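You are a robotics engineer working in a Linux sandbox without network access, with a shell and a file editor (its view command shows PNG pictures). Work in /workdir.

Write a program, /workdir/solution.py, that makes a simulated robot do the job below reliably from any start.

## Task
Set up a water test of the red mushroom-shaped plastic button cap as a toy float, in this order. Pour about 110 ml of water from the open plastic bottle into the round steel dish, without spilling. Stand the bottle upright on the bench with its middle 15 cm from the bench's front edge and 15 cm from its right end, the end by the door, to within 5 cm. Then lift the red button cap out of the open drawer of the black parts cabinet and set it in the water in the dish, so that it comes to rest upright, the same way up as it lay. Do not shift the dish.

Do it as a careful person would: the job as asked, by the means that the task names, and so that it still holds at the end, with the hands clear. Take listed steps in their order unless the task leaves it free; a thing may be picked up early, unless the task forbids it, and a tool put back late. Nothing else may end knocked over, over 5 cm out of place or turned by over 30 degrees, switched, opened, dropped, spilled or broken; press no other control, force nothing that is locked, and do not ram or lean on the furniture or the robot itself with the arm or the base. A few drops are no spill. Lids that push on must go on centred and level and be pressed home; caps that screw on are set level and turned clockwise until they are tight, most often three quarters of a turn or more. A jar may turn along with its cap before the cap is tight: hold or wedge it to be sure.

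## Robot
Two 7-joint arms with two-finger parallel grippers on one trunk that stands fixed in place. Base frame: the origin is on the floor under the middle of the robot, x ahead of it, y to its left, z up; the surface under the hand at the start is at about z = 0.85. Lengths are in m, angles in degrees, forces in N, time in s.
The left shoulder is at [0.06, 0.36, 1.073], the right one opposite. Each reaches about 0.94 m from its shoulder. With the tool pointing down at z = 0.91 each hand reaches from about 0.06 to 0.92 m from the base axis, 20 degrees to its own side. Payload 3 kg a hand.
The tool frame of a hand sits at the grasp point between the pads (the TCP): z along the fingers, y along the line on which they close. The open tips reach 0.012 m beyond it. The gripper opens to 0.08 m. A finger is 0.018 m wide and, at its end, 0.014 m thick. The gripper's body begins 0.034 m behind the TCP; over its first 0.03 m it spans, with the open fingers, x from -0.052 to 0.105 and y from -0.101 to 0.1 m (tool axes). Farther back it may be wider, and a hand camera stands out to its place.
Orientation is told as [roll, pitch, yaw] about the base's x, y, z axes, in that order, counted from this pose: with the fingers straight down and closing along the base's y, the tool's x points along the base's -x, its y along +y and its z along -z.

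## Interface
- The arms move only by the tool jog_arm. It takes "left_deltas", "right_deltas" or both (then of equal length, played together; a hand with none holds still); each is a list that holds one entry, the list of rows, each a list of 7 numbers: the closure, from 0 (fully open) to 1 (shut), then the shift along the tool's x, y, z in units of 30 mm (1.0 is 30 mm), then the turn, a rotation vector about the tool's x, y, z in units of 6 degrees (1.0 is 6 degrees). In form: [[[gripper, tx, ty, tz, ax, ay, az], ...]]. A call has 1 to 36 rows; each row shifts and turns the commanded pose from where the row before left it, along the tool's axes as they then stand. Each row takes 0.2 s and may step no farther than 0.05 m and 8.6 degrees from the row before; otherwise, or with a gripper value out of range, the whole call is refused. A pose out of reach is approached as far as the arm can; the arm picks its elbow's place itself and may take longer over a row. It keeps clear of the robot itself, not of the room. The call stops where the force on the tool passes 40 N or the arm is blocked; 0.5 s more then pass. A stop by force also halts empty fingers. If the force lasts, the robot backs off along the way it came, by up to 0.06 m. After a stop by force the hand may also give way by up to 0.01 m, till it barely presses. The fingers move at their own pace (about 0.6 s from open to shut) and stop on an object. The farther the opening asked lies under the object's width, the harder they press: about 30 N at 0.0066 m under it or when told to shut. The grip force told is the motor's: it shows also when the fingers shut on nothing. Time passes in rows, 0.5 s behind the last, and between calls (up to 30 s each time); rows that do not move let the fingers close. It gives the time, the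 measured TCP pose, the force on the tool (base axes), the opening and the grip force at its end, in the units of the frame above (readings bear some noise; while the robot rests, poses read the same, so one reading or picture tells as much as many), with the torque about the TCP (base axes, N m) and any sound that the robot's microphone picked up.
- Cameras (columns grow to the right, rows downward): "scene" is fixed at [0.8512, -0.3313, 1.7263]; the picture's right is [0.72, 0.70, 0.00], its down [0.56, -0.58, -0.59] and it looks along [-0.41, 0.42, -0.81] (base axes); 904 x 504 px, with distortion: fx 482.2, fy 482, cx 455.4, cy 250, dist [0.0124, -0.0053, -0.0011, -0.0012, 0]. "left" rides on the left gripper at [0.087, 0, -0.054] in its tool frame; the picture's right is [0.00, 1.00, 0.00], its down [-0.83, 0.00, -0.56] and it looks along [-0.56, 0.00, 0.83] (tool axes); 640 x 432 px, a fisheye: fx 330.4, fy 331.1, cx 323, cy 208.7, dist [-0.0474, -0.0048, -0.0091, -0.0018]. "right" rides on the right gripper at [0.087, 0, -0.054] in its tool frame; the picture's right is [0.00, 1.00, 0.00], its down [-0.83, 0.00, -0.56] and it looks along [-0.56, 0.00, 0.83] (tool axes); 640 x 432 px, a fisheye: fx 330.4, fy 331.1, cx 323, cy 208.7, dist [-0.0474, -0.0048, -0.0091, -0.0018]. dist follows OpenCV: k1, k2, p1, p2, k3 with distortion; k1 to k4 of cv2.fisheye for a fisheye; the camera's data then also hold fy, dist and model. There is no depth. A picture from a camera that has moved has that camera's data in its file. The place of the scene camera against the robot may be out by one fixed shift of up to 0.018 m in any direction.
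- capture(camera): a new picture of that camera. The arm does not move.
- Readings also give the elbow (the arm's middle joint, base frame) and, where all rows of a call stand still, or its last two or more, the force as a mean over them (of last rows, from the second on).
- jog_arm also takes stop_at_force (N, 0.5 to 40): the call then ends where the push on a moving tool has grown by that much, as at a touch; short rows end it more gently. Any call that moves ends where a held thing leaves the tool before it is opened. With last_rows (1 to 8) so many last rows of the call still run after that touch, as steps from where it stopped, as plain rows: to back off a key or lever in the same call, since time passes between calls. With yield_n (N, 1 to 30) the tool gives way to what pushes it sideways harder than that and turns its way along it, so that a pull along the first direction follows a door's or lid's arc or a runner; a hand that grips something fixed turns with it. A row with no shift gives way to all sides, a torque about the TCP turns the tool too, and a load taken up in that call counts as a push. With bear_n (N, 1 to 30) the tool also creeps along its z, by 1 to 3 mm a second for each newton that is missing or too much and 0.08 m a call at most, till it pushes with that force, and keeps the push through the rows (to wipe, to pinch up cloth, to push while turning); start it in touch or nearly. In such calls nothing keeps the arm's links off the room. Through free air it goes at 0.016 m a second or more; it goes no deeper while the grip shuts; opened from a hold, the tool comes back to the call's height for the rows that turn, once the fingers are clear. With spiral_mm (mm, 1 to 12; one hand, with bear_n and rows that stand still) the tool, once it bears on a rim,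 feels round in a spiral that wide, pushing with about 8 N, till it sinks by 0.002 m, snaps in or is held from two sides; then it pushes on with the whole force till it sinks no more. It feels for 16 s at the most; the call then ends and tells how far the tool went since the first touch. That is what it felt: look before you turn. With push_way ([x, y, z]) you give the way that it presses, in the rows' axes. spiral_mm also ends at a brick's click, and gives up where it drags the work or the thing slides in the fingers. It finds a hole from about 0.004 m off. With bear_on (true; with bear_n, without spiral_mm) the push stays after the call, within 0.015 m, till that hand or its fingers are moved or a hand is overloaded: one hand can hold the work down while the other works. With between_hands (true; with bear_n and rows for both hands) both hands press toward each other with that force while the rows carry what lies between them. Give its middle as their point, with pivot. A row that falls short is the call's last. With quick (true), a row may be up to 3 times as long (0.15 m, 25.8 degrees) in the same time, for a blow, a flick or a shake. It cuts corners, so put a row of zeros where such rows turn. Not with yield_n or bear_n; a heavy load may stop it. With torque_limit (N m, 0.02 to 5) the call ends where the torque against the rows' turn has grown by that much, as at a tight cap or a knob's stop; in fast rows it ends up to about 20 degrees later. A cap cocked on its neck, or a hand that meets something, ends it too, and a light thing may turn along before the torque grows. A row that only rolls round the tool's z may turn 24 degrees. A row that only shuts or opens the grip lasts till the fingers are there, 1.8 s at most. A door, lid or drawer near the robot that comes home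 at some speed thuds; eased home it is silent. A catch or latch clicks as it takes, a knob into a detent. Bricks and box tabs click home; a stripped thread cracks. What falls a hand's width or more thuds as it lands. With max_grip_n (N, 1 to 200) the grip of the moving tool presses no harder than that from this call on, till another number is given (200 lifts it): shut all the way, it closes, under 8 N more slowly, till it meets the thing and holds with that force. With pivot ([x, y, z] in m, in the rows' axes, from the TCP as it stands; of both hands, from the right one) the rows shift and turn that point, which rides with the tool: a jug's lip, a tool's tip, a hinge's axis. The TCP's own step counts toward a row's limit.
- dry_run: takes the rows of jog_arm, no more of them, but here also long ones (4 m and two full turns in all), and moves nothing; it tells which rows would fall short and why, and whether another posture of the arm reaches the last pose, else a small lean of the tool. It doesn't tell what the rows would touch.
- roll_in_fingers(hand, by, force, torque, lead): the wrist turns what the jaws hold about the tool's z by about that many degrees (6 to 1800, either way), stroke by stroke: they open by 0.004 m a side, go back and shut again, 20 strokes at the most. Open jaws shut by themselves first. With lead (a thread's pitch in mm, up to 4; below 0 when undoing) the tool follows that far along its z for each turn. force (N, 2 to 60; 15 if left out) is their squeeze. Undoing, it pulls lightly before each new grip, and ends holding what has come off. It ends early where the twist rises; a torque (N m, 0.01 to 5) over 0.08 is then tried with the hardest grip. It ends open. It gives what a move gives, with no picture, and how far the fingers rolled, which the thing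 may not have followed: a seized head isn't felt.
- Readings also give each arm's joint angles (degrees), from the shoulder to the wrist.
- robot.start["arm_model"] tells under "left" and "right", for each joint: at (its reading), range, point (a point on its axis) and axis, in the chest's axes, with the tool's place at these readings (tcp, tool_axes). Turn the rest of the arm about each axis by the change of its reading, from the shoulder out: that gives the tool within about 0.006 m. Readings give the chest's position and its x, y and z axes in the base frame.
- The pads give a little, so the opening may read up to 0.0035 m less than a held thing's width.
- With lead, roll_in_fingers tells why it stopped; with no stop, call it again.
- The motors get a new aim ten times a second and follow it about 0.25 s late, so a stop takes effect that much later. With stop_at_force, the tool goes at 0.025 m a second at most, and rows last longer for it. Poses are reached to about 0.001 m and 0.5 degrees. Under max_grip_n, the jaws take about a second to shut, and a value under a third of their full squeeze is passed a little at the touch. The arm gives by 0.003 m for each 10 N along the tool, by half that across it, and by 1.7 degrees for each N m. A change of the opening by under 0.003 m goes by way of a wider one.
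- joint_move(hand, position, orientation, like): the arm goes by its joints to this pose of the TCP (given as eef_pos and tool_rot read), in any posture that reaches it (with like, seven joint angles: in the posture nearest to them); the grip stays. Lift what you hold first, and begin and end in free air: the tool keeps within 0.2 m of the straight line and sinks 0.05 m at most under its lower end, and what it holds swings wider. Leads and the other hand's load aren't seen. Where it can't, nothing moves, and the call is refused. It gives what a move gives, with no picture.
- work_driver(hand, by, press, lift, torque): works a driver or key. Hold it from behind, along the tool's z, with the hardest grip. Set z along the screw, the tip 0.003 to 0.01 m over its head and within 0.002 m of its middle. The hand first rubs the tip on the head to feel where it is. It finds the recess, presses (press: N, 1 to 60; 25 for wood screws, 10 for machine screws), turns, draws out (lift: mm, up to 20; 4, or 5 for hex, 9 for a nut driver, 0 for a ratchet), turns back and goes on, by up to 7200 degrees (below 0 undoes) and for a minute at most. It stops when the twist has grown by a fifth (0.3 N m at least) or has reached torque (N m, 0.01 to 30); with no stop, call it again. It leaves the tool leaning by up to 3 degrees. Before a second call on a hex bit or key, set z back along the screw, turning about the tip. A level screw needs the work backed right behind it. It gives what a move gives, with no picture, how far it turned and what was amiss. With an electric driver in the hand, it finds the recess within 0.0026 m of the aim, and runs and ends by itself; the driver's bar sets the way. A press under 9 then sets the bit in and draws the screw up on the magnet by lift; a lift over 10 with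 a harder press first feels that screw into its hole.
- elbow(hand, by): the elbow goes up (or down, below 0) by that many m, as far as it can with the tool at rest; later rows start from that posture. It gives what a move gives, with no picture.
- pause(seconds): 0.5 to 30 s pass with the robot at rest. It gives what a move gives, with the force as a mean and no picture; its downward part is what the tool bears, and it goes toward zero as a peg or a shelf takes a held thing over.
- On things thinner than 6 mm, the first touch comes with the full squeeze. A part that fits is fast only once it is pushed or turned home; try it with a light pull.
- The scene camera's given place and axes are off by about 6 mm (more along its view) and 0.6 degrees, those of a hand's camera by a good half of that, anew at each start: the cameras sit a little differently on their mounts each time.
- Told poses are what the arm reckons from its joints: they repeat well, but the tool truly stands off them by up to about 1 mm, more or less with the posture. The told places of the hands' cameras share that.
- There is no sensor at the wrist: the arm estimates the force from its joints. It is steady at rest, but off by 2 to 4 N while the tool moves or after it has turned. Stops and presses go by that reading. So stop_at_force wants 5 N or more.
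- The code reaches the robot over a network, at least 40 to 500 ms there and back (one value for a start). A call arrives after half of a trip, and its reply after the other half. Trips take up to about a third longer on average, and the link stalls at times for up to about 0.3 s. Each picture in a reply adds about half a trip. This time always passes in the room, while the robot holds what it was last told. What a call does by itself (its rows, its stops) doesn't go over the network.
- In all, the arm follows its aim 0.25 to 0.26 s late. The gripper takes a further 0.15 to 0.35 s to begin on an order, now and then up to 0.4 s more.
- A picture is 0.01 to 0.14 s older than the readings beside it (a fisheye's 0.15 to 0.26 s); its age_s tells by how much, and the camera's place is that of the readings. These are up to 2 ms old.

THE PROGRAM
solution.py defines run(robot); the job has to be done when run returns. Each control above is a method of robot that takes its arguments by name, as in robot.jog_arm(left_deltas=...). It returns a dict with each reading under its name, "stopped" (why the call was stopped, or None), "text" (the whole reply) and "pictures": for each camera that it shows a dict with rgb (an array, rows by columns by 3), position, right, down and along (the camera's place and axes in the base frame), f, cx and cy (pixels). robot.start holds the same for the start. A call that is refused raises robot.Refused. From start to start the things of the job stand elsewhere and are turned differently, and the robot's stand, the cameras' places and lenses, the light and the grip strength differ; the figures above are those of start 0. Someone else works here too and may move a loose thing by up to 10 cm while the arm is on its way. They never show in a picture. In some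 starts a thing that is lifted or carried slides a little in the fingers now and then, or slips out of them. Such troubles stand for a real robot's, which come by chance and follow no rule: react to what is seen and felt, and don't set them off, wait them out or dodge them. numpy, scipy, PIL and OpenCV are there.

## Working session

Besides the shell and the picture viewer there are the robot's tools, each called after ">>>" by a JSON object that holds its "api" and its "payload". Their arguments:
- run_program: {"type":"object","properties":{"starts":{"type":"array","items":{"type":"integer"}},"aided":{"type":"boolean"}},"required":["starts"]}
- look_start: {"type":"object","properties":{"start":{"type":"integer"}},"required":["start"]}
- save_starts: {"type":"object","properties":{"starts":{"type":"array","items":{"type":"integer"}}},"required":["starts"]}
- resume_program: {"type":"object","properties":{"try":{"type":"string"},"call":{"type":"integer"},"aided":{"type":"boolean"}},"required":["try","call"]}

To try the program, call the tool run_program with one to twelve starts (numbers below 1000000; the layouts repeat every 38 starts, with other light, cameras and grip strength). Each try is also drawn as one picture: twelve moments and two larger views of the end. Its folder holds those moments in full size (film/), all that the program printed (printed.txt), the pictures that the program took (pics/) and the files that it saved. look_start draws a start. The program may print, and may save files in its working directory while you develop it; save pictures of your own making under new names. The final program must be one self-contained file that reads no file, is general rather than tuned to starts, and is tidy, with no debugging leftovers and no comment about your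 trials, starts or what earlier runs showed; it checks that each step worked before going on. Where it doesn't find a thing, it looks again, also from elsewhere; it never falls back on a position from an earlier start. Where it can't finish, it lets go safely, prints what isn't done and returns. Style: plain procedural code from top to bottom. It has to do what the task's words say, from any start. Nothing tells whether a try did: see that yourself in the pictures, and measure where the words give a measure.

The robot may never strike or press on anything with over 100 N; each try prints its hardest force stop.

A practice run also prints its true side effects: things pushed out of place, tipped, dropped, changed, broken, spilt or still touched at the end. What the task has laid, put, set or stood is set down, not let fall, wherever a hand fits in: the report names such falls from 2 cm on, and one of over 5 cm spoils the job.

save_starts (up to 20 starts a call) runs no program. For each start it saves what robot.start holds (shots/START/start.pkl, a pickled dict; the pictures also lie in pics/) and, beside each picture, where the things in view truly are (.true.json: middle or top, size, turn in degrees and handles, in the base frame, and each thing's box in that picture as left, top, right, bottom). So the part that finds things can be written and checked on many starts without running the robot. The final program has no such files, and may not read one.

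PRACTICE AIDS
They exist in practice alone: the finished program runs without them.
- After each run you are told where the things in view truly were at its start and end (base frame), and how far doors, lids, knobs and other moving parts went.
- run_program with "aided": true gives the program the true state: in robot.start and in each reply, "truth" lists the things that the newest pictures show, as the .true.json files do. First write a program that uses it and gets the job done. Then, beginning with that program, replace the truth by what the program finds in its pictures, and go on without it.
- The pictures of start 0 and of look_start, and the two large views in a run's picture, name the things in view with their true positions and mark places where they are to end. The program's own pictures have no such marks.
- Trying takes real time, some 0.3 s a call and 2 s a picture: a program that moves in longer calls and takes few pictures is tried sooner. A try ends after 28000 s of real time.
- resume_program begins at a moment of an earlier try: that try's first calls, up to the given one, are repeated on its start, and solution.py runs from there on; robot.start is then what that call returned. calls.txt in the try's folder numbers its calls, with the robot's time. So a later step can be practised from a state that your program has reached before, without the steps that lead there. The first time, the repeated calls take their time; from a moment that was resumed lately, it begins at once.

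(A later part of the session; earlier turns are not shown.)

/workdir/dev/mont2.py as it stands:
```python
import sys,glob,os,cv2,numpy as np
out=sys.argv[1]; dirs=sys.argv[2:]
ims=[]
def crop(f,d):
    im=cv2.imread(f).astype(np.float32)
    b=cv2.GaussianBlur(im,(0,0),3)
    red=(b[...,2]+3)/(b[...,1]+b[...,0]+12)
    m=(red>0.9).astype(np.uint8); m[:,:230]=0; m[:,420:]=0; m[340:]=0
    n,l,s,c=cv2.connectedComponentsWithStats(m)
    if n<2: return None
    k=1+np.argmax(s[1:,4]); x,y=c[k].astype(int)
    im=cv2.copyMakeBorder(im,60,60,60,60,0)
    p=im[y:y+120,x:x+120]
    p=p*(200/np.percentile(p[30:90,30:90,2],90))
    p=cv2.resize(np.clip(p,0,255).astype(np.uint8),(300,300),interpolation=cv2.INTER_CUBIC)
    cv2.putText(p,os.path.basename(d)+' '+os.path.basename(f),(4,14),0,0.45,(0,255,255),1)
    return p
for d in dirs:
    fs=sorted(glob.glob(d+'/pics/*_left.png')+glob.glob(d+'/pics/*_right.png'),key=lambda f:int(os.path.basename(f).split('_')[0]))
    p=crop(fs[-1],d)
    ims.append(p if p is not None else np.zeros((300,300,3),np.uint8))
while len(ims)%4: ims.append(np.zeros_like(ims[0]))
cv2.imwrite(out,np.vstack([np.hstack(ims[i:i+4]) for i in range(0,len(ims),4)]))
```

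>>> {"api": "run_program", "payload": {"starts": [235,236,237,308,314,317,320,325,326,330,336,340]}}

```text
start 235: the program ran to its end; ended at 292 s after 117 calls; force stops 0; side effects: none; picture: runs/043_start235/film.png
truly, at the start (base frame, m): distilled water bottle middle [0.608, 0.094, 0.929], turned -117.0 degrees; parts dish middle [0.39, -0.05, 0.867], turned -36.0 degrees; bench front strip top [0.41, 0.6, 0.85], turned -90.0 degrees; mushroom button cap middle [0.877, -0.029, 0.907], turned -90.0 degrees; lid middle [0.6, -0.23, 0.858], turned -90.0 degrees; battery pack middle [0.641, 0.512, 0.896], turned -90.0 degrees; sweep button middle [0.587, 0.508, 0.883], slid to -0.0 (shut 0.0, open 0.003); servo tester switch middle [0.587, 0.544, 0.882], turned to -12.0 degrees (shut -12.0, open 12.0); control knob middle [0.967, 0.104, 0.956], turned -76.0 degrees; servo horn middle [0.649, 0.578, 0.921], turned to -0.0 degrees (shut -92.0, open 92.0); fifth-lowest-row fourth-from-left drawer middle [1.019, 0.18, 1.112], slid to 0.0 (shut 0.0, open 0.118); servo tester middle [0.615, 0.55, 0.884], turned -90.0 degrees; caps drawer middle [1.019, 0.18, 1.157], slid to 0.0 (shut 0.0, open 0.118); fifth-lowest-row third-from-left drawer middle [1.019, 0.239, 1.112], slid to 0.0 (shut 0.0, open 0.118); project box middle [0.877, -0.029, 0.886], turned -90.0 degrees; gears drawer middle [1.019, 0.239, 1.157], slid to 0.0 (shut 0.0, open 0.118)
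truly, at the end (base frame, m): distilled water bottle middle [0.432, -0.222, 0.929], turned -126.0 degrees; parts dish middle [0.39, -0.05, 0.867], turned -36.0 degrees; bench front strip top [0.41, 0.6, 0.85], turned -90.0 degrees; mushroom button cap middle [0.388, -0.047, 0.867], turned -102.0 degrees; lid middle [0.6, -0.23, 0.858], turned -90.0 degrees; jumper wire middle [0.557, 0.628, 0.852], turned 50.0 degrees; alcohol dispenser dish middle [0.6, 0.9, 0.95], slid to -0.0 (shut 0.0, open 0.007); servo angle dial middle [0.591, 0.588, 0.889], turned to -0.0 degrees (shut -90.0, open 90.0)
truly, parts that move: sweep button slides from 0 (shut) to 3 (open) mm: -0 at the start, -0 to -0 on the way, -0 at the end; servo tester switch turns from -12 (shut) to 12 (open) degrees: -12 at the start, -12 to -12 on the way, -12 at the end; servo horn turns from -92 (shut) to 92 (open) degrees: -0 at the start, -0 to -0 on the way, -0 at the end; fifth-lowest-row fourth-from-left drawer slides from 0 (shut) to 118 (open) mm: 0 at the start, 0 to 0 on the way, 0 at the end; caps drawer slides from 0 (shut) to 118 (open) mm: 0 at the start, 0 to 0 on the way, 0 at the end; fifth-lowest-row third-from-left drawer slides from 0 (shut) to 118 (open) mm: 0 at the start, 0 to 0 on the way, 0 at the end; gears drawer slides from 0 (shut) to 118 (open) mm: 0 at the start, 0 to 0 on the way, 0 at the end; wire drawer slides from 0 (shut) to 118 (open) mm: 0 at the start, 0 to 0 on the way, 0 at the end
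Setback: the bottle slid in the fingers and needs a new grip.
Poured 106 ml.
Done.

start 236: the program ran to its end; ended at 234 s after 91 calls; force stops 0; side effects: none; picture: runs/043_start236/film.png
truly, at the start (base frame, m): distilled water bottle middle [0.654, -0.352, 0.929], turned -86.0 degrees; parts dish middle [0.395, 0.064, 0.867], turned -137.0 degrees; bench front strip top [0.41, 0.55, 0.85], turned -90.0 degrees; mushroom button cap middle [0.877, -0.079, 0.907], turned -90.0 degrees; lid middle [0.6, -0.28, 0.858], turned -90.0 degrees; gears drawer middle [1.019, 0.189, 1.157], slid to 0.0 (shut 0.0, open 0.118); caps drawer middle [1.019, 0.13, 1.157], slid to 0.0 (shut 0.0, open 0.118); terminals drawer middle [1.019, 0.249, 1.157], slid to 0.0 (shut 0.0, open 0.118); fifth-lowest-row third-from-left drawer middle [1.019, 0.189, 1.112], slid to 0.0 (shut 0.0, open 0.118); fifth-lowest-row fourth-from-left drawer middle [1.019, 0.13, 1.112], slid to 0.0 (shut 0.0, open 0.118); battery pack middle [0.641, 0.462, 0.896], turned -90.0 degrees; fifth-lowest-row second-from-left drawer middle [1.019, 0.249, 1.112], slid to 0.0 (shut 0.0, open 0.118); servos drawer middle [1.019, 0.07, 1.157], slid to 0.0 (shut 0.0, open 0.118); relays drawer middle [1.019, 0.308, 1.157], slid to 0.0 (shut 0.0, open 0.118); sweep button middle [0.587, 0.458, 0.883], slid to -0.0 (shut 0.0, open 0.003); fourth-lowest-row third-from-left drawer middle [1.019, 0.189, 1.067], slid to 0.0 (shut 0.0, open 0.118)
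truly, at the end (base frame, m): distilled water bottle middle [0.425, -0.277, 0.929], turned -154.0 degrees; parts dish middle [0.395, 0.064, 0.867], turned -137.0 degrees; bench front strip top [0.41, 0.55, 0.85], turned -90.0 degrees; mushroom button cap middle [0.396, 0.063, 0.867], turned -90.0 degrees; alcohol dispenser dish middle [0.6, 0.85, 0.95], slid to -0.0 (shut 0.0, open 0.007); jumper wire middle [0.579, 0.701, 0.852], turned -55.0 degrees; flux brush middle [0.588, 0.775, 0.866], turned -32.0 degrees; jumper wire middle [0.557, 0.578, 0.852], turned 50.0 degrees
truly, parts that move: gears drawer slides from 0 (shut) to 118 (open) mm: 0 at the start, 0 to 0 on the way, 0 at the end; caps drawer slides from 0 (shut) to 118 (open) mm: 0 at the start, 0 to 0 on the way, 0 at the end; terminals drawer slides from 0 (shut) to 118 (open) mm: 0 at the start, 0 to 0 on the way, 0 at the end; fifth-lowest-row third-from-left drawer slides from 0 (shut) to 118 (open) mm: 0 at the start, 0 to 0 on the way, 0 at the end; fifth-lowest-row fourth-from-left drawer slides from 0 (shut) to 118 (open) mm: 0 at the start, 0 to 0 on the way, 0 at the end; fifth-lowest-row second-from-left drawer slides from 0 (shut) to 118 (open) mm: 0 at the start, 0 to 0 on the way, 0 at the end; servos drawer slides from 0 (shut) to 118 (open) mm: 0 at the start, 0 to 0 on the way, 0 at the end; relays drawer slides from 0 (shut) to 118 (open) mm: 0 at the start, 0 to 0 on the way, 0 at the end
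Poured 110 ml.
Done.

start 237: the program ran to its end; ended at 234 s after 91 calls; force stops 0; side effects: none; picture: runs/043_start237/film.png
truly, at the start (base frame, m): distilled water bottle middle [0.745, -0.093, 0.929], turned 86.0 degrees; parts dish middle [0.373, -0.075, 0.867], turned 111.0 degrees; bench front strip top [0.41, 0.55, 0.85], turned -90.0 degrees; mushroom button cap middle [0.877, -0.079, 0.907], turned -90.0 degrees; servo angle dial middle [0.591, 0.538, 0.889], turned to -0.0 degrees (shut -90.0, open 90.0); jumper wire middle [0.557, 0.578, 0.852], turned 50.0 degrees; servo tester switch middle [0.587, 0.494, 0.882], turned to -12.0 degrees (shut -12.0, open 12.0); servo horn middle [0.649, 0.528, 0.921], turned to -0.0 degrees (shut -92.0, open 92.0); sweep button middle [0.587, 0.458, 0.883], slid to -0.0 (shut 0.0, open 0.003); lid middle [0.6, -0.28, 0.858], turned -90.0 degrees; servo tester middle [0.615, 0.5, 0.884], turned -90.0 degrees; practice board middle [0.62, 0.64, 0.858], turned -86.0 degrees; battery pack middle [0.641, 0.462, 0.896], turned -90.0 degrees; jumper wire middle [0.579, 0.701, 0.852], turned -55.0 degrees; flux brush middle [0.588, 0.775, 0.866], turned -32.0 degrees; alcohol dispenser dish middle [0.6, 0.85, 0.95], slid to -0.0 (shut 0.0, open 0.007)
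truly, at the end (base frame, m): distilled water bottle middle [0.428, -0.28, 0.929], turned 27.0 degrees; parts dish middle [0.373, -0.075, 0.867], turned 111.0 degrees; bench front strip top [0.41, 0.55, 0.85], turned -90.0 degrees; mushroom button cap middle [0.373, -0.072, 0.868], turned -110.0 degrees; lid middle [0.6, -0.28, 0.858], turned -90.0 degrees; alcohol dispenser dish middle [0.6, 0.85, 0.95], slid to -0.0 (shut 0.0, open 0.007); flux brush middle [0.588, 0.775, 0.866], turned -32.0 degrees; jumper wire middle [0.557, 0.578, 0.852], turned 50.0 degrees
truly, parts that move: servo angle dial turns from -90 (shut) to 90 (open) degrees: -0 at the start, -0 to -0 on the way, -0 at the end; servo tester switch turns from -12 (shut) to 12 (open) degrees: -12 at the start, -12 to -12 on the way, -12 at the end; servo horn turns from -92 (shut) to 92 (open) degrees: -0 at the start, -0 to -0 on the way, -0 at the end; sweep button slides from 0 (shut) to 3 (open) mm: -0 at the start, -0 to -0 on the way, -0 at the end; alcohol dispenser dish slides from 0 (shut) to 7 (open) mm: -0 at the start, -0 to -0 on the way, -0 at the end; gears drawer slides from 0 (shut) to 118 (open) mm: 0 at the start, 0 to 0 on the way, 0 at the end; wire drawer slides from 0 (shut) to 118 (open) mm: 0 at the start, 0 to 0 on the way, 0 at the end; terminals drawer slides from 0 (shut) to 118 (open) mm: 0 at the start, 0 to 0 on the way, 0 at the end
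Poured 109 ml.
Done.

start 308: the program ran to its end; ended at 299 s after 105 calls; force stops 0; side effects: none; picture: runs/043_start308/film.png
truly, at the start (base frame, m): distilled water bottle middle [0.709, -0.112, 0.929], turned -102.0 degrees; parts dish middle [0.445, 0.373, 0.867], turned 158.0 degrees; bench front strip top [0.41, 0.65, 0.85], turned -90.0 degrees; mushroom button cap middle [0.877, 0.021, 0.907], turned -90.0 degrees; lid middle [0.6, -0.18, 0.858], turned -90.0 degrees; relay middle [0.96, -0.02, 1.11], turned -90.0 degrees; project box middle [0.877, 0.021, 0.886], turned -90.0 degrees; fifth-lowest-row far-right drawer middle [1.015, -0.009, 1.112], slid to 0.004 (shut 0.0, open 0.118); motors drawer middle [1.019, -0.009, 1.157], slid to 0.0 (shut 0.0, open 0.118); bottom-row far-right drawer middle [0.903, 0.021, 0.889], slid to 0.115 (shut 0.0, open 0.118); fourth-lowest-row far-right drawer middle [1.019, -0.009, 1.067], slid to 0.0 (shut 0.0, open 0.118); proto drawer middle [1.018, 0.021, 1.2], slid to 0.0 (shut 0.0, open 0.118); small motor middle [0.934, 0.007, 0.881], turned -10.0 degrees; third-lowest-row far-right drawer middle [1.018, 0.021, 1.011], slid to 0.0 (shut 0.0, open 0.118); fifth-lowest-row seventh-from-left drawer middle [1.019, 0.051, 1.112], slid to 0.0 (shut 0.0, open 0.118); nuts drawer middle [1.019, 0.051, 1.157], slid to 0.0 (shut 0.0, open 0.118)
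truly, at the end (base frame, m): distilled water bottle middle [0.43, -0.178, 0.929], turned -72.0 degrees; parts dish middle [0.445, 0.373, 0.867], turned 158.0 degrees; bench front strip top [0.41, 0.65, 0.85], turned -90.0 degrees; mushroom button cap middle [0.445, 0.375, 0.868], turned -10.0 degrees; sweep button middle [0.587, 0.558, 0.883], slid to -0.0 (shut 0.0, open 0.003); battery pack middle [0.641, 0.562, 0.896], turned -90.0 degrees; servo tester switch middle [0.587, 0.594, 0.882], turned to -12.0 degrees (shut -12.0, open 12.0); servo angle dial middle [0.591, 0.638, 0.889], turned to -0.0 degrees (shut -90.0, open 90.0); servo tester middle [0.615, 0.6, 0.884], turned -90.0 degrees; servo horn middle [0.649, 0.628, 0.921], turned to -0.0 degrees (shut -92.0, open 92.0); jumper wire middle [0.557, 0.678, 0.852], turned 50.0 degrees
truly, parts that move: fifth-lowest-row far-right drawer slides from 0 (shut) to 118 (open) mm: 4 at the start, 4 to 4 on the way, 4 at the end; motors drawer slides from 0 (shut) to 118 (open) mm: 0 at the start, 0 to 0 on the way, 0 at the end; bottom-row far-right drawer slides from 0 (shut) to 118 (open) mm: 115 at the start, 115 to 115 on the way, 115 at the end; fourth-lowest-row far-right drawer slides from 0 (shut) to 118 (open) mm: 0 at the start, 0 to 0 on the way, 0 at the end; proto drawer slides from 0 (shut) to 118 (open) mm: 0 at the start, 0 to 0 on the way, 0 at the end; third-lowest-row far-right drawer slides from 0 (shut) to 118 (open) mm: 0 at the start, 0 to 0 on the way, 0 at the end; fifth-lowest-row seventh-from-left drawer slides from 0 (shut) to 118 (open) mm: 0 at the start, 0 to 0 on the way, 0 at the end; nuts drawer slides from 0 (shut) to 118 (open) mm: 0 at the start, 0 to 0 on the way, 0 at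 the end
Poured 116 ml.
Done.

start 314: the program ran to its end; ended at 267 s after 107 calls; force stops 0; side effects: none; picture: runs/043_start314/film.png
truly, at the start (base frame, m): distilled water bottle middle [0.574, -0.052, 0.929], turned 24.0 degrees; parts dish middle [0.418, -0.094, 0.867], turned 96.0 degrees; mushroom button cap middle [0.877, -0.079, 0.907], turned -90.0 degrees; lid middle [0.6, -0.28, 0.858], turned -90.0 degrees; project box middle [0.877, -0.079, 0.886], turned -90.0 degrees; control knob middle [0.967, 0.054, 0.956], turned -76.0 degrees; bottom-row far-right drawer middle [0.903, -0.079, 0.889], slid to 0.115 (shut 0.0, open 0.118); fifth-lowest-row fifth-from-left drawer middle [1.019, 0.07, 1.112], slid to 0.0 (shut 0.0, open 0.118); fifth-lowest-row fourth-from-left drawer middle [1.019, 0.13, 1.112], slid to 0.0 (shut 0.0, open 0.118); servos drawer middle [1.019, 0.07, 1.157], slid to 0.0 (shut 0.0, open 0.118); caps drawer middle [1.019, 0.13, 1.157], slid to 0.0 (shut 0.0, open 0.118); fourth-lowest-row fifth-from-left drawer middle [1.019, 0.07, 1.067], slid to 0.0 (shut 0.0, open 0.118); fourth-lowest-row fourth-from-left drawer middle [1.019, 0.13, 1.067], slid to 0.0 (shut 0.0, open 0.118); battery box middle [0.974, -0.071, 1.013], turned -91.0 degrees; battery pack middle [0.641, 0.462, 0.896], turned -90.0 degrees; sweep button middle [0.587, 0.458, 0.883], slid to -0.0 (shut 0.0, open 0.003)
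truly, at the end (base frame, m): distilled water bottle middle [0.427, -0.272, 0.929], turned 45.0 degrees; parts dish middle [0.418, -0.094, 0.867], turned 96.0 degrees; bench front strip top [0.41, 0.55, 0.85], turned -90.0 degrees; mushroom button cap middle [0.424, -0.093, 0.867], turned -110.0 degrees; lid middle [0.6, -0.28, 0.858], turned -90.0 degrees; alcohol dispenser dish middle [0.6, 0.85, 0.95], slid to -0.0 (shut 0.0, open 0.007); flux brush middle [0.588, 0.775, 0.866], turned -32.0 degrees; jumper wire middle [0.556, 0.578, 0.852], turned 50.0 degrees
truly, parts that move: bottom-row far-right drawer slides from 0 (shut) to 118 (open) mm: 115 at the start, 114 to 115.4 on the way, 115.4 at the end; fifth-lowest-row fifth-from-left drawer slides from 0 (shut) to 118 (open) mm: 0 at the start, 0 to 0 on the way, 0 at the end; fifth-lowest-row fourth-from-left drawer slides from 0 (shut) to 118 (open) mm: 0 at the start, 0 to 0 on the way, 0 at the end; servos drawer slides from 0 (shut) to 118 (open) mm: 0 at the start, 0 to 0 on the way, 0 at the end; caps drawer slides from 0 (shut) to 118 (open) mm: 0 at the start, 0 to 0 on the way, 0 at the end; fourth-lowest-row fifth-from-left drawer slides from 0 (shut) to 118 (open) mm: 0 at the start, 0 to 0 on the way, 0 at the end; fourth-lowest-row fourth-from-left drawer slides from 0 (shut) to 118 (open) mm: 0 at the start, 0 to 0 on the way, 0 at the end; sweep button slides from 0 (shut) to 3 (open) mm: -0 at the start, -0 to -0 on the way, -0 at the end
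Poured 108 ml.
Done.

start 317: the program ran to its end; ended at 283 s after 103 calls; force stops 0; side effects: none; picture: runs/043_start317/film.png
truly, at the start (base frame, m): distilled water bottle middle [0.335, -0.102, 0.929], turned -150.0 degrees; parts dish middle [0.457, 0.232, 0.867], turned -132.0 degrees; bench front strip top [0.41, 0.6, 0.85], turned -90.0 degrees; mushroom button cap middle [0.877, -0.029, 0.907], turned -90.0 degrees; battery pack middle [0.641, 0.512, 0.896], turned -90.0 degrees; sweep button middle [0.587, 0.508, 0.883], slid to -0.0 (shut 0.0, open 0.003); lid middle [0.6, -0.23, 0.858], turned -90.0 degrees; servo tester switch middle [0.587, 0.544, 0.882], turned to -12.0 degrees (shut -12.0, open 12.0); servo horn middle [0.649, 0.578, 0.921], turned to -0.0 degrees (shut -92.0, open 92.0); servo tester middle [0.615, 0.55, 0.884], turned -90.0 degrees; servo angle dial middle [0.591, 0.588, 0.889], turned to -0.0 degrees (shut -90.0, open 90.0); fifth-lowest-row second-from-left drawer middle [1.019, 0.299, 1.112], slid to 0.0 (shut 0.0, open 0.118); fifth-lowest-row third-from-left drawer middle [1.019, 0.239, 1.112], slid to 0.0 (shut 0.0, open 0.118); fourth-lowest-row second-from-left drawer middle [1.019, 0.299, 1.067], slid to 0.0 (shut 0.0, open 0.118); fourth-lowest-row third-from-left drawer middle [1.019, 0.239, 1.067], slid to 0.0 (shut 0.0, open 0.118); fifth-lowest-row far-left drawer middle [1.019, 0.358, 1.112], slid to 0.0 (shut 0.0, open 0.118)
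truly, at the end (base frame, m): distilled water bottle middle [0.432, -0.225, 0.929], turned 105.0 degrees; parts dish middle [0.457, 0.232, 0.867], turned -132.0 degrees; bench front strip top [0.41, 0.6, 0.85], turned -90.0 degrees; mushroom button cap middle [0.46, 0.231, 0.868], turned -97.0 degrees; sweep button middle [0.587, 0.508, 0.883], slid to -0.0 (shut 0.0, open 0.003); battery pack middle [0.641, 0.512, 0.896], turned -90.0 degrees; servo tester switch middle [0.587, 0.544, 0.882], turned to -12.0 degrees (shut -12.0, open 12.0); servo tester middle [0.615, 0.55, 0.884], turned -90.0 degrees; servo horn middle [0.649, 0.578, 0.921], turned to -0.0 degrees (shut -92.0, open 92.0); servo angle dial middle [0.591, 0.588, 0.889], turned to -0.0 degrees (shut -90.0, open 90.0); jumper wire middle [0.557, 0.628, 0.852], turned 50.0 degrees; alcohol dispenser dish middle [0.6, 0.9, 0.95], slid to -0.0 (shut 0.0, open 0.007); jumper wire middle [0.579, 0.751, 0.852], turned -55.0 degrees
truly, parts that move: sweep button slides from 0 (shut) to 3 (open) mm: -0 at the start, -0 to -0 on the way, -0 at the end; servo tester switch turns from -12 (shut) to 12 (open) degrees: -12 at the start, -12 to -12 on the way, -12 at the end; servo horn turns from -92 (shut) to 92 (open) degrees: -0 at the start, -0 to -0 on the way, -0 at the end; servo angle dial turns from -90 (shut) to 90 (open) degrees: -0 at the start, -0 to -0 on the way, -0 at the end; fifth-lowest-row second-from-left drawer slides from 0 (shut) to 118 (open) mm: 0 at the start, 0 to 0 on the way, 0 at the end; fifth-lowest-row third-from-left drawer slides from 0 (shut) to 118 (open) mm: 0 at the start, 0 to 0 on the way, 0 at the end; fourth-lowest-row second-from-left drawer slides from 0 (shut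) to 118 (open) mm: 0 at the start, 0 to 0 on the way, 0 at the end; fourth-lowest-row third-from-left drawer slides from 0 (shut) to 118 (open) mm: 0 at the start, 0 to 0 on the way, 0 at the end
Poured 105 ml.
Done.

start 320: the program ran to its end; ended at 228 s after 90 calls; force stops 0; side effects: none; picture: runs/043_start320/film.png
truly, at the start (base frame, m): distilled water bottle middle [0.571, -0.073, 0.929], turned -138.0 degrees; parts dish middle [0.472, 0.322, 0.867], turned -65.0 degrees; bench front strip top [0.36, 0.6, 0.85], turned -90.0 degrees; mushroom button cap middle [0.827, -0.029, 0.907], turned -90.0 degrees; lid middle [0.55, -0.23, 0.858], turned -90.0 degrees; sweep button middle [0.537, 0.508, 0.883], slid to -0.0 (shut 0.0, open 0.003); battery pack middle [0.591, 0.512, 0.896], turned -90.0 degrees; servo tester switch middle [0.537, 0.544, 0.882], turned to -12.0 degrees (shut -12.0, open 12.0); servo horn middle [0.599, 0.578, 0.921], turned to -0.0 degrees (shut -92.0, open 92.0); project box middle [0.827, -0.029, 0.886], turned -90.0 degrees; servo tester middle [0.565, 0.55, 0.884], turned -90.0 degrees; servo angle dial middle [0.541, 0.588, 0.889], turned to -0.0 degrees (shut -90.0, open 90.0); bottom-row far-right drawer middle [0.853, -0.029, 0.889], slid to 0.115 (shut 0.0, open 0.118); fifth-lowest-row far-right drawer middle [0.965, -0.059, 1.112], slid to 0.004 (shut 0.0, open 0.118); motors drawer middle [0.969, -0.059, 1.157], slid to 0.0 (shut 0.0, open 0.118)
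truly, at the end (base frame, m): distilled water bottle middle [0.385, -0.222, 0.929], turned -108.0 degrees; parts dish middle [0.472, 0.322, 0.867], turned -65.0 degrees; bench front strip top [0.36, 0.6, 0.85], turned -90.0 degrees; mushroom button cap middle [0.463, 0.32, 0.867], turned -94.0 degrees; sweep button middle [0.537, 0.508, 0.883], slid to -0.0 (shut 0.0, open 0.003); battery pack middle [0.591, 0.512, 0.896], turned -90.0 degrees; servo tester switch middle [0.537, 0.544, 0.882], turned to -12.0 degrees (shut -12.0, open 12.0); servo horn middle [0.599, 0.578, 0.921], turned to -0.0 degrees (shut -92.0, open 92.0); servo tester middle [0.565, 0.55, 0.884], turned -90.0 degrees; servo angle dial middle [0.541, 0.588, 0.889], turned to -0.0 degrees (shut -90.0, open 90.0); alcohol dispenser dish middle [0.55, 0.9, 0.95], slid to -0.0 (shut 0.0, open 0.007); jumper wire middle [0.529, 0.751, 0.852], turned -55.0 degrees; flux brush middle [0.538, 0.825, 0.866], turned -32.0 degrees; practice board middle [0.57, 0.69, 0.858], turned -86.0 degrees; alcohol dispenser middle [0.55, 0.9, 0.894], turned -90.0 degrees; jumper wire middle [0.57, 0.779, 0.852], turned -15.0 degrees
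truly, parts that move: sweep button slides from 0 (shut) to 3 (open) mm: -0 at the start, -0 to -0 on the way, -0 at the end; servo tester switch turns from -12 (shut) to 12 (open) degrees: -12 at the start, -12 to -12 on the way, -12 at the end; servo horn turns from -92 (shut) to 92 (open) degrees: -0 at the start, -0 to -0 on the way, -0 at the end; servo angle dial turns from -90 (shut) to 90 (open) degrees: -0 at the start, -0 to -0 on the way, -0 at the end; bottom-row far-right drawer slides from 0 (shut) to 118 (open) mm: 115 at the start, 114.7 to 115 on the way, 114.8 at the end; fifth-lowest-row far-right drawer slides from 0 (shut) to 118 (open) mm: 4 at the start, 4 to 4 on the way, 4 at the end; motors drawer slides from 0 (shut) to 118 (open) mm: 0 at the start, 0 to 0 on the way, 0 at the end; wire drawer slides from 0 (shut) to 118 (open) mm: 0 at the start, 0 to 0 on the way, 0 at the end
Poured 111 ml.
Done.

start 325: the program ran to its end; ended at 321 s after 124 calls; force stops 0; side effects: none; picture: runs/043_start325/film.png
truly, at the start (base frame, m): distilled water bottle middle [0.63, -0.224, 0.929], turned -82.0 degrees; parts dish middle [0.475, 0.323, 0.867], turned 102.0 degrees; bench front strip top [0.36, 0.6, 0.85], turned -90.0 degrees; mushroom button cap middle [0.827, -0.029, 0.907], turned -90.0 degrees; lid middle [0.55, -0.23, 0.858], turned -90.0 degrees; wire drawer middle [0.968, 0.209, 1.2], slid to 0.0 (shut 0.0, open 0.118); project box middle [0.827, -0.029, 0.886], turned -90.0 degrees; caps drawer middle [0.969, 0.18, 1.157], slid to 0.0 (shut 0.0, open 0.118); gears drawer middle [0.969, 0.239, 1.157], slid to 0.0 (shut 0.0, open 0.118); battery pack middle [0.591, 0.512, 0.896], turned -90.0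 degrees
truly, at the end (base frame, m): distilled water bottle middle [0.376, -0.225, 0.929], turned -45.0 degrees; parts dish middle [0.475, 0.323, 0.867], turned 102.0 degrees; bench front strip top [0.36, 0.6, 0.85], turned -90.0 degrees; mushroom button cap middle [0.475, 0.324, 0.867], turned -83.0 degrees; sweep button middle [0.537, 0.508, 0.883], slid to -0.0 (shut 0.0, open 0.003); battery pack middle [0.591, 0.512, 0.896], turned -90.0 degrees; servo tester switch middle [0.537, 0.544, 0.882], turned to -12.0 degrees (shut -12.0, open 12.0); servo tester middle [0.565, 0.55, 0.884], turned -90.0 degrees
truly, parts that move: wire drawer slides from 0 (shut) to 118 (open) mm: 0 at the start, 0 to 0 on the way, 0 at the end; caps drawer slides from 0 (shut) to 118 (open) mm: 0 at the start, 0 to 0 on the way, 0 at the end; gears drawer slides from 0 (shut) to 118 (open) mm: 0 at the start, 0 to 0 on the way, 0 at the end; servos drawer slides from 0 (shut) to 118 (open) mm: 0 at the start, 0 to 0 on the way, 0 at the end; batteries drawer slides from 0 (shut) to 118 (open) mm: 0 at the start, 0 to 0 on the way, 0 at the end; fifth-lowest-row fourth-from-left drawer slides from 0 (shut) to 118 (open) mm: 0 at the start, 0 to 0 on the way, 0 at the end; fifth-lowest-row third-from-left drawer slides from 0 (shut) to 118 (open) mm: 0 at the start, 0 to 0 on the way, 0 at the end; terminals drawer slides from 0 (shut) to 118 (open) mm: 0 at the start, 0 to 0 on the way, 0 at the end
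Poured 112 ml.
Setback: the cap slipped out of the fingers.
Done.

start 326: the program ran to its end; ended at 285 s after 103 calls; force stops 0; side effects: none; picture: runs/043_start326/film.png
truly, at the start (base frame, m): distilled water bottle middle [0.407, -0.062, 0.929], turned -30.0 degrees; parts dish middle [0.401, 0.173, 0.867], turned -17.0 degrees; bench front strip top [0.36, 0.6, 0.85], turned -90.0 degrees; mushroom button cap middle [0.827, -0.029, 0.907], turned -90.0 degrees; lid middle [0.55, -0.23, 0.858], turned -90.0 degrees; battery pack middle [0.591, 0.512, 0.896], turned -90.0 degrees; sweep button middle [0.537, 0.508, 0.883], slid to -0.0 (shut 0.0, open 0.003); motor driver board middle [0.95, 0.339, 1.196], turned -85.0 degrees; servo horn middle [0.599, 0.578, 0.921], turned to -0.0 degrees (shut -92.0, open 92.0); terminals drawer middle [0.969, 0.299, 1.157], slid to 0.0 (shut 0.0, open 0.118); boards drawer middle [0.968, 0.329, 1.2], slid to 0.0 (shut 0.0, open 0.118); fifth-lowest-row second-from-left drawer middle [0.969, 0.299, 1.112], slid to 0.0 (shut 0.0, open 0.118); relays drawer middle [0.969, 0.358, 1.157], slid to 0.0 (shut 0.0, open 0.118); gears drawer middle [0.969, 0.239, 1.157], slid to 0.0 (shut 0.0, open 0.118); servo tester switch middle [0.537, 0.544, 0.882], turned to -12.0 degrees (shut -12.0, open 12.0); fifth-lowest-row far-left drawer middle [0.969, 0.358, 1.112], slid to 0.0 (shut 0.0, open 0.118)
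truly, at the end (base frame, m): distilled water bottle middle [0.379, -0.232, 0.929], turned -111.0 degrees; parts dish middle [0.401, 0.173, 0.867], turned -17.0 degrees; bench front strip top [0.36, 0.6, 0.85], turned -90.0 degrees; mushroom button cap middle [0.401, 0.174, 0.868], turned -90.0 degrees; alcohol dispenser dish middle [0.55, 0.9, 0.95], slid to -0.0 (shut 0.0, open 0.007); servo angle dial middle [0.541, 0.588, 0.889], turned to -0.0 degrees (shut -90.0, open 90.0); jumper wire middle [0.507, 0.628, 0.852], turned 50.0 degrees; jumper wire middle [0.529, 0.751, 0.852], turned -55.0 degrees; sweep button middle [0.537, 0.508, 0.883], slid to -0.0 (shut 0.0, open 0.003); servo tester switch middle [0.537, 0.544, 0.882], turned to -12.0 degrees (shut -12.0, open 12.0); servo horn middle [0.599, 0.578, 0.921], turned to -0.0 degrees (shut -92.0, open 92.0); flux brush middle [0.538, 0.825, 0.866], turned -32.0 degrees; practice board middle [0.57, 0.69, 0.858], turned -86.0 degrees; battery pack middle [0.591, 0.512, 0.896], turned -90.0 degrees; alcohol dispenser middle [0.55, 0.9, 0.894], turned -90.0 degrees; jumper wire middle [0.57, 0.779, 0.852], turned -15.0 degrees
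truly, parts that move: sweep button slides from 0 (shut) to 3 (open) mm: -0 at the start, -0 to -0 on the way, -0 at the end; servo horn turns from -92 (shut) to 92 (open) degrees: -0 at the start, -0 to -0 on the way, -0 at the end; terminals drawer slides from 0 (shut) to 118 (open) mm: 0 at the start, 0 to 0 on the way, 0 at the end; boards drawer slides from 0 (shut) to 118 (open) mm: 0 at the start, 0 to 0 on the way, 0 at the end; fifth-lowest-row second-from-left drawer slides from 0 (shut) to 118 (open) mm: 0 at the start, 0 to 0 on the way, 0 at the end; relays drawer slides from 0 (shut) to 118 (open) mm: 0 at the start, 0 to 0 on the way, 0 at the end; gears drawer slides from 0 (shut) to 118 (open) mm: 0 at the start, 0 to 0 on the way, 0 at the end; servo tester switch turns from -12 (shut) to 12 (open) degrees: -12 at the start, -12 to -12 on the way, -12 at the end
Poured 108 ml.
Done.

start 330: the program ran to its end; ended at 407 s after 151 calls; force stops 0; side effects: none; picture: runs/043_start330/film.png
truly, at the start (base frame, m): distilled water bottle middle [0.732, 0.006, 0.929], turned -126.0 degrees; parts dish middle [0.52, -0.029, 0.867], turned 44.0 degrees; bench front strip top [0.41, 0.65, 0.85], turned -90.0 degrees; mushroom button cap middle [0.877, 0.021, 0.907], turned -90.0 degrees; lid middle [0.6, -0.18, 0.858], turned -90.0 degrees
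truly, at the end (base frame, m): distilled water bottle middle [0.429, -0.173, 0.929], turned -145.0 degrees; parts dish middle [0.52, -0.029, 0.867], turned 44.0 degrees; mushroom button cap middle [0.523, -0.029, 0.868], turned -83.0 degrees; lid middle [0.6, -0.18, 0.858], turned -90.0 degrees; project box middle [0.877, 0.021, 0.886], turned -90.0 degrees; bottom-row far-right drawer middle [0.903, 0.021, 0.889], slid to 0.115 (shut 0.0, open 0.118)
truly, parts that move: servos drawer slides from 0 (shut) to 118 (open) mm: 0 at the start, 0 to 0 on the way, 0 at the end; batteries drawer slides from 0 (shut) to 118 (open) mm: 0 at the start, 0 to 0 on the way, 0 at the end; fifth-lowest-row fourth-from-left drawer slides from 0 (shut) to 118 (open) mm: 0 at the start, 0 to 0 on the way, 0 at the end; fifth-lowest-row fifth-from-left drawer slides from 0 (shut) to 118 (open) mm: 0 at the start, 0 to 0 on the way, 0 at the end; bolts drawer slides from 0 (shut) to 118 (open) mm: 0 at the start, 0 to 0 on the way, 0 at the end; servo angle dial turns from -90 (shut) to 90 (open) degrees: -0 at the start, -0 to -0 on the way, -0 at the end; servo tester switch turns from -12 (shut) to 12 (open) degrees: -12 at the start, -12 to -12 on the way, -12 at the end; bottom-row far-right drawer slides from 0 (shut) to 118 (open) mm: 115 at the start, 115 to 115 on the way, 115 at the end
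Setback: the bottle slipped out of the fingers.
Poured 112 ml.
Done.

start 336: the program ran to its end; ended at 237 s after 94 calls; force stops 0; side effects: none; picture: runs/043_start336/film.png
truly, at the start (base frame, m): distilled water bottle middle [0.489, -0.193, 0.929], turned -87.0 degrees; parts dish middle [0.359, 0.111, 0.867], turned -116.0 degrees; bench front strip top [0.41, 0.6, 0.85], turned -90.0 degrees; mushroom button cap middle [0.877, -0.029, 0.907], turned -90.0 degrees; lid middle [0.6, -0.23, 0.858], turned -90.0 degrees; project box middle [0.877, -0.029, 0.886], turned -90.0 degrees; sweep button middle [0.587, 0.508, 0.883], slid to -0.0 (shut 0.0, open 0.003); battery pack middle [0.641, 0.512, 0.896], turned -90.0 degrees; fifth-lowest-row far-right drawer middle [1.015, -0.059, 1.112], slid to 0.004 (shut 0.0, open 0.118); bottom-row far-right drawer middle [0.903, -0.029, 0.889], slid to 0.115 (shut 0.0, open 0.118); fourth-lowest-row far-right drawer middle [1.019, -0.059, 1.067], slid to 0.0 (shut 0.0, open 0.118); servo tester switch middle [0.587, 0.544, 0.882], turned to -12.0 degrees (shut -12.0, open 12.0)
truly, at the end (base frame, m): distilled water bottle middle [0.428, -0.229, 0.929], turned -137.0 degrees; parts dish middle [0.359, 0.111, 0.867], turned -116.0 degrees; bench front strip top [0.41, 0.6, 0.85], turned -90.0 degrees; mushroom button cap middle [0.353, 0.108, 0.867], turned -89.0 degrees; jumper wire middle [0.557, 0.628, 0.852], turned 50.0 degrees; alcohol dispenser dish middle [0.6, 0.9, 0.95], slid to -0.0 (shut 0.0, open 0.007); servo angle dial middle [0.591, 0.588, 0.889], turned to -0.0 degrees (shut -90.0, open 90.0); jumper wire middle [0.579, 0.751, 0.852], turned -55.0 degrees
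truly, parts that move: sweep button slides from 0 (shut) to 3 (open) mm: -0 at the start, -0 to -0 on the way, -0 at the end; fifth-lowest-row far-right drawer slides from 0 (shut) to 118 (open) mm: 4 at the start, 4 to 4 on the way, 4 at the end; bottom-row far-right drawer slides from 0 (shut) to 118 (open) mm: 115 at the start, 114.3 to 115 on the way, 114.5 at the end; fourth-lowest-row far-right drawer slides from 0 (shut) to 118 (open) mm: 0 at the start, 0 to 0 on the way, 0 at the end; servo tester switch turns from -12 (shut) to 12 (open) degrees: -12 at the start, -12 to -12 on the way, -12 at the end; motors drawer slides from 0 (shut) to 118 (open) mm: 0 at the start, 0 to 0 on the way, 0 at the end; wire drawer slides from 0 (shut) to 118 (open) mm: 0 at the start, 0 to 0 on the way, 0 at the end; gears drawer slides from 0 (shut) to 118 (open) mm: 0 at the start, 0 to 0 on the way, 0 at the end
Poured 107 ml.
Done.

start 340: the program ran to its end; ended at 268 s after 103 calls; force stops 0; side effects: none; picture: runs/043_start340/film.png
truly, at the start (base frame, m): distilled water bottle middle [0.282, -0.114, 0.929], turned -88.0 degrees; parts dish middle [0.439, 0.241, 0.867], turned 83.0 degrees; bench front strip top [0.36, 0.6, 0.85], turned -90.0 degrees; mushroom button cap middle [0.827, -0.029, 0.907], turned -90.0 degrees; lid middle [0.55, -0.23, 0.858], turned -90.0 degrees; relay middle [0.91, -0.07, 1.11], turned -90.0 degrees; project box middle [0.827, -0.029, 0.886], turned -90.0 degrees; wire drawer middle [0.968, 0.209, 1.2], slid to 0.0 (shut 0.0, open 0.118); bottom-row far-right drawer middle [0.853, -0.029, 0.889], slid to 0.115 (shut 0.0, open 0.118); fifth-lowest-row far-right drawer middle [0.965, -0.059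, 1.112], slid to 0.004 (shut 0.0, open 0.118); motors drawer middle [0.969, -0.059, 1.157], slid to 0.0 (shut 0.0, open 0.118); caps drawer middle [0.969, 0.18, 1.157], slid to 0.0 (shut 0.0, open 0.118); gears drawer middle [0.969, 0.239, 1.157], slid to 0.0 (shut 0.0, open 0.118); fourth-lowest-row far-right drawer middle [0.969, -0.059, 1.067], slid to 0.0 (shut 0.0, open 0.118); servos drawer middle [0.969, 0.12, 1.157], slid to 0.0 (shut 0.0, open 0.118); fifth-lowest-row fourth-from-left drawer middle [0.969, 0.18, 1.112], slid to 0.0 (shut 0.0, open 0.118)
truly, at the end (base frame, m): distilled water bottle middle [0.375, -0.234, 0.929], turned -178.0 degrees; parts dish middle [0.439, 0.241, 0.867], turned 83.0 degrees; bench front strip top [0.36, 0.6, 0.85], turned -90.0 degrees; mushroom button cap middle [0.439, 0.241, 0.868], turned -90.0 degrees; sweep button middle [0.537, 0.508, 0.883], slid to -0.0 (shut 0.0, open 0.003); battery pack middle [0.591, 0.512, 0.896], turned -90.0 degrees; servo tester switch middle [0.537, 0.544, 0.882], turned to -12.0 degrees (shut -12.0, open 12.0); alcohol dispenser dish middle [0.55, 0.9, 0.95], slid to -0.0 (shut 0.0, open 0.007); servo angle dial middle [0.541, 0.588, 0.889], turned to -0.0 degrees (shut -90.0, open 90.0); servo tester middle [0.565, 0.55, 0.884], turned -90.0 degrees; jumper wire middle [0.507, 0.628, 0.852], turned 50.0 degrees; servo horn middle [0.599, 0.578, 0.921], turned to -0.0 degrees (shut -92.0, open 92.0); jumper wire middle [0.529, 0.751, 0.852], turned -55.0 degrees; flux brush middle [0.538, 0.825, 0.866], turned -32.0 degrees; practice board middle [0.57, 0.69, 0.858], turned -86.0 degrees; alcohol dispenser middle [0.55, 0.9, 0.894], turned -90.0 degrees
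truly, parts that move: wire drawer slides from 0 (shut) to 118 (open) mm: 0 at the start, 0 to 0 on the way, 0 at the end; bottom-row far-right drawer slides from 0 (shut) to 118 (open) mm: 115 at the start, 114.7 to 115 on the way, 115 at the end; fifth-lowest-row far-right drawer slides from 0 (shut) to 118 (open) mm: 4 at the start, 4 to 4 on the way, 4 at the end; motors drawer slides from 0 (shut) to 118 (open) mm: 0 at the start, 0 to 0 on the way, 0 at the end; caps drawer slides from 0 (shut) to 118 (open) mm: 0 at the start, 0 to 0 on the way, 0 at the end; gears drawer slides from 0 (shut) to 118 (open) mm: 0 at the start, 0 to 0 on the way, 0 at the end; fourth-lowest-row far-right drawer slides from 0 (shut) to 118 (open) mm: 0 at the start, 0 to 0 on the way, 0 at the end; servos drawer slides from 0 (shut) to 118 (open) mm: 0 at the start, 0 to 0 on the way, 0 at the end
Poured 108 ml.
Done.
```

```bash
cd /workdir && cmp solution.py runs/043_start340/solution.py && echo same && cp solution.py final_v043.py && grep -nE "DEV|dev\(|open\(|truth|import " solution.py; python3 dev/mont2.py m043.png runs/043_start*; python3 - <<'EOF'
import numpy as np
D={235:(.877,-.029,.432,-.222),236:(.877,-.079,.425,-.277),237:(.877,-.079,.428,-.28),308:(.877,.021,.43,-.178),314:(.877,-.079,.427,-.272),317:(.877,-.029,.432,-.225),320:(.827,-.029,.385,-.222),325:(.827,-.029,.376,-.225),326:(.827,-.029,.379,-.232),330:(.877,.021,.429,-.173),336:(.877,-.029,.428,-.229),340:(.827,-.029,.375,-.234)}
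print({k:round(1000*float(np.hypot(v[0]-.447-v[2],v[1]-.191-v[3]))) for k,v in D.items()})
EOF
```

```text
same
7:import cv2
8:import numpy as np
9:from scipy import ndimage
10:from scipy.optimize import least_squares
11:from scipy.spatial.transform import Rotation
{235: 3, 236: 9, 237: 10, 308: 8, 314: 4, 317: 5, 320: 5, 325: 6, 326: 12, 330: 3, 336: 9, 340: 15}
```

View /workdir/m043.png

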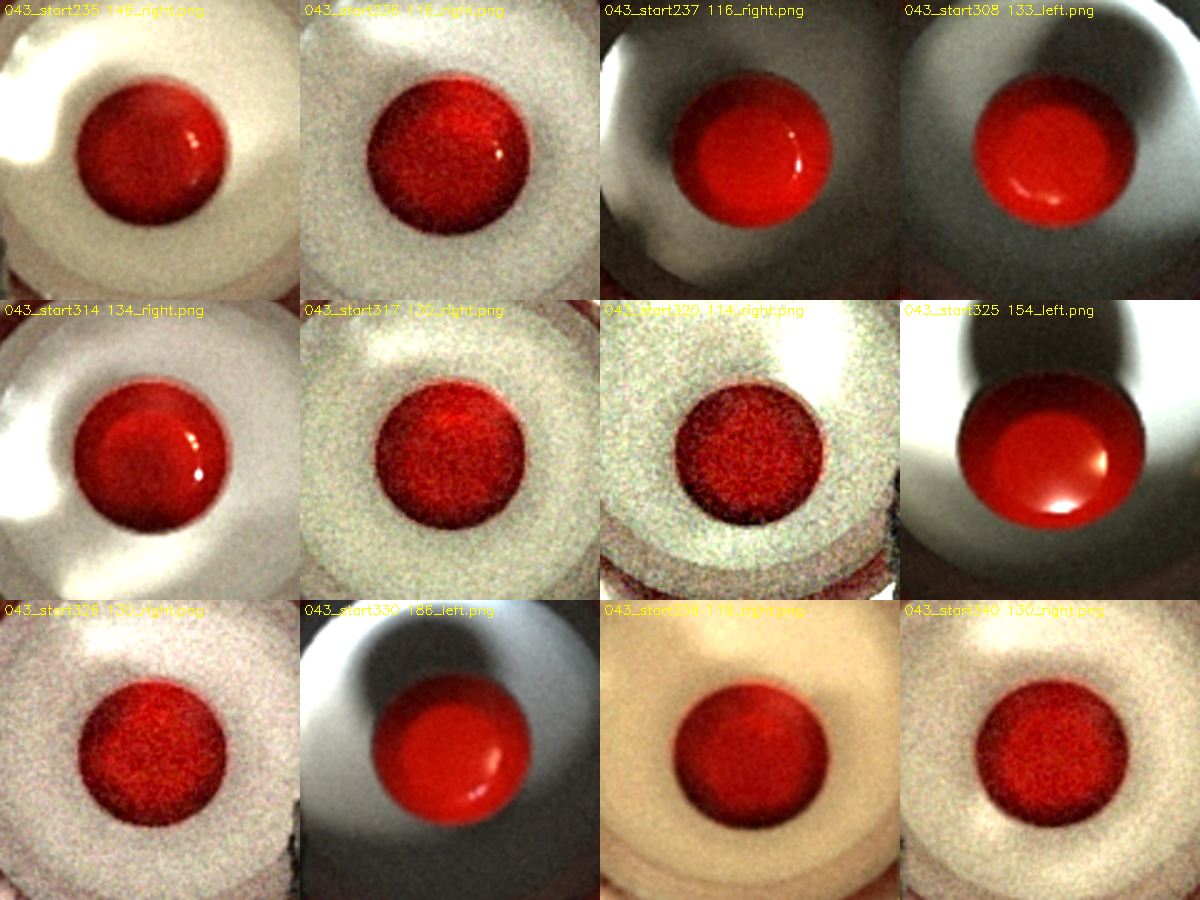

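View /workdir/runs/043_start330/film.png

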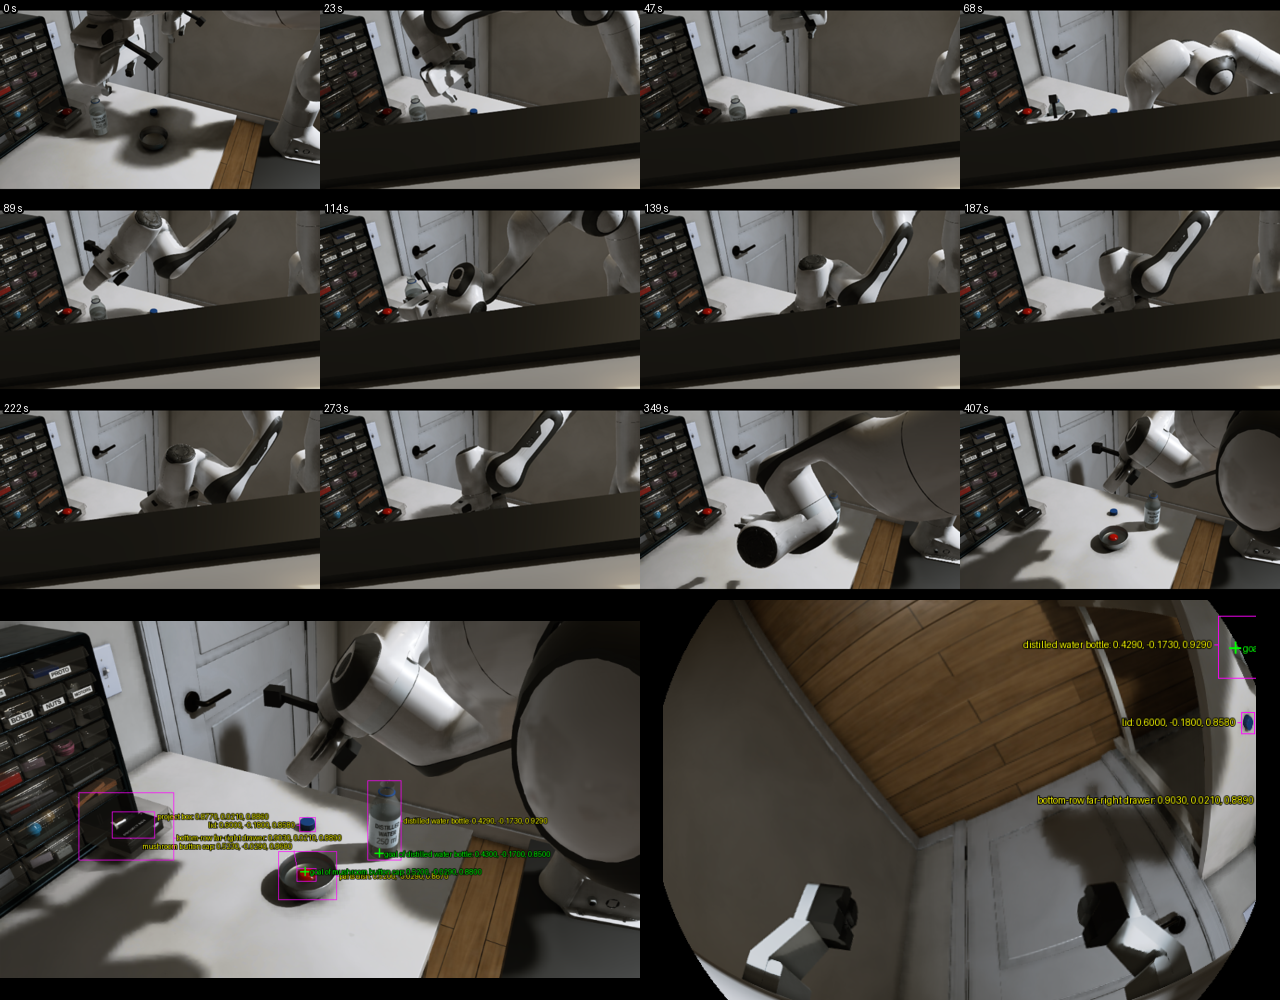

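```bash
cd /workdir && sed -n 26,56p runs/043_start330/calls.txt | awk '{printf "%s:%s:%s ", $1,$2,substr($4,1,3)}'; echo; grep -l "bottle slipped" runs/*/printed.txt; ls -d runs/*_start26 runs/*_start64 runs/*_start102 2>/dev/null; for d in runs/*_start26 runs/*_start64; do echo $d; cut -c1-120 $d/printed.txt | head -5; done; python3 dev/held.py runs/043_start330 | head -5;  python3 dev/held.py runs/035_start216 | head -5
```

```text
26:60.8:cap 27:62.4:jog 28:65.3:jog 29:67.5:jog 30:70.1:jog 31:72.2:jog 32:75.2:jog 33:76.4:jog 34:80.6:jog 35:83.3:joi 36:89.5:jog 37:89.6:cap 38:92.8:jog 39:92.8:cap 40:95.7:jog 41:95.8:cap 42:97.3:jog 43:100.2:jog 44:102.4:jog 45:104.8:jog 46:105.8:jog 47:107.9:pau 48:108.0:cap 49:111.5:jog 50:113.5:pau 51:113.6:cap 52:118.5:jog 53:120.6:pau 54:120.6:cap 55:126.8:jog 56:130.6:jog 
runs/009_start14/printed.txt
runs/017_start64/printed.txt
runs/027_start84/printed.txt
runs/027_start86/printed.txt
runs/035_start216/printed.txt
runs/043_start330/printed.txt
runs/008_start26
runs/017_start64
runs/023_start64
runs/008_start26
runs/017_start64
Setback: the bottle slipped out of the fingers.
Poured 110 ml.
Setback: the cap slipped out of the fingers.
Setback: the hand met something on its way to the cap.
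Setback: the right arm was stopped (the arm fell short).
runs/023_start64
Poured 112 ml.
Done.
runs/043_start330
  064_right.png dip 10.0 upright 9.7 [ 64.2   1.7 -13.9] (200.0, 0.39)
  068_right.png dip 10.4 upright 9.7 [ 64.3   1.7 -14. ] (204.5, 0.41)
  072_right.png dip 11.0 upright 9.8 [ 64.2   1.7 -13.9] (200.0, 0.41)
  076_right.png dip 50.7 upright 10.0 [ 64.1   1.8 -13.8] 
runs/035_start216
  044_right.png dip 10.4 upright 10.3 [57.5 -0.7 -1.8] (200.0, 0.63)
  069_right.png dip 10.4 upright 9.9 [57.8 -0.8 -1.6] (200.0, 0.62)
  073_right.png dip 49.4 upright 9.8 [57.8 -0.8 -1.5] 
  076_right.png dip 67.4 upright 9.7 [57.8 -0.9 -1.6] 
```

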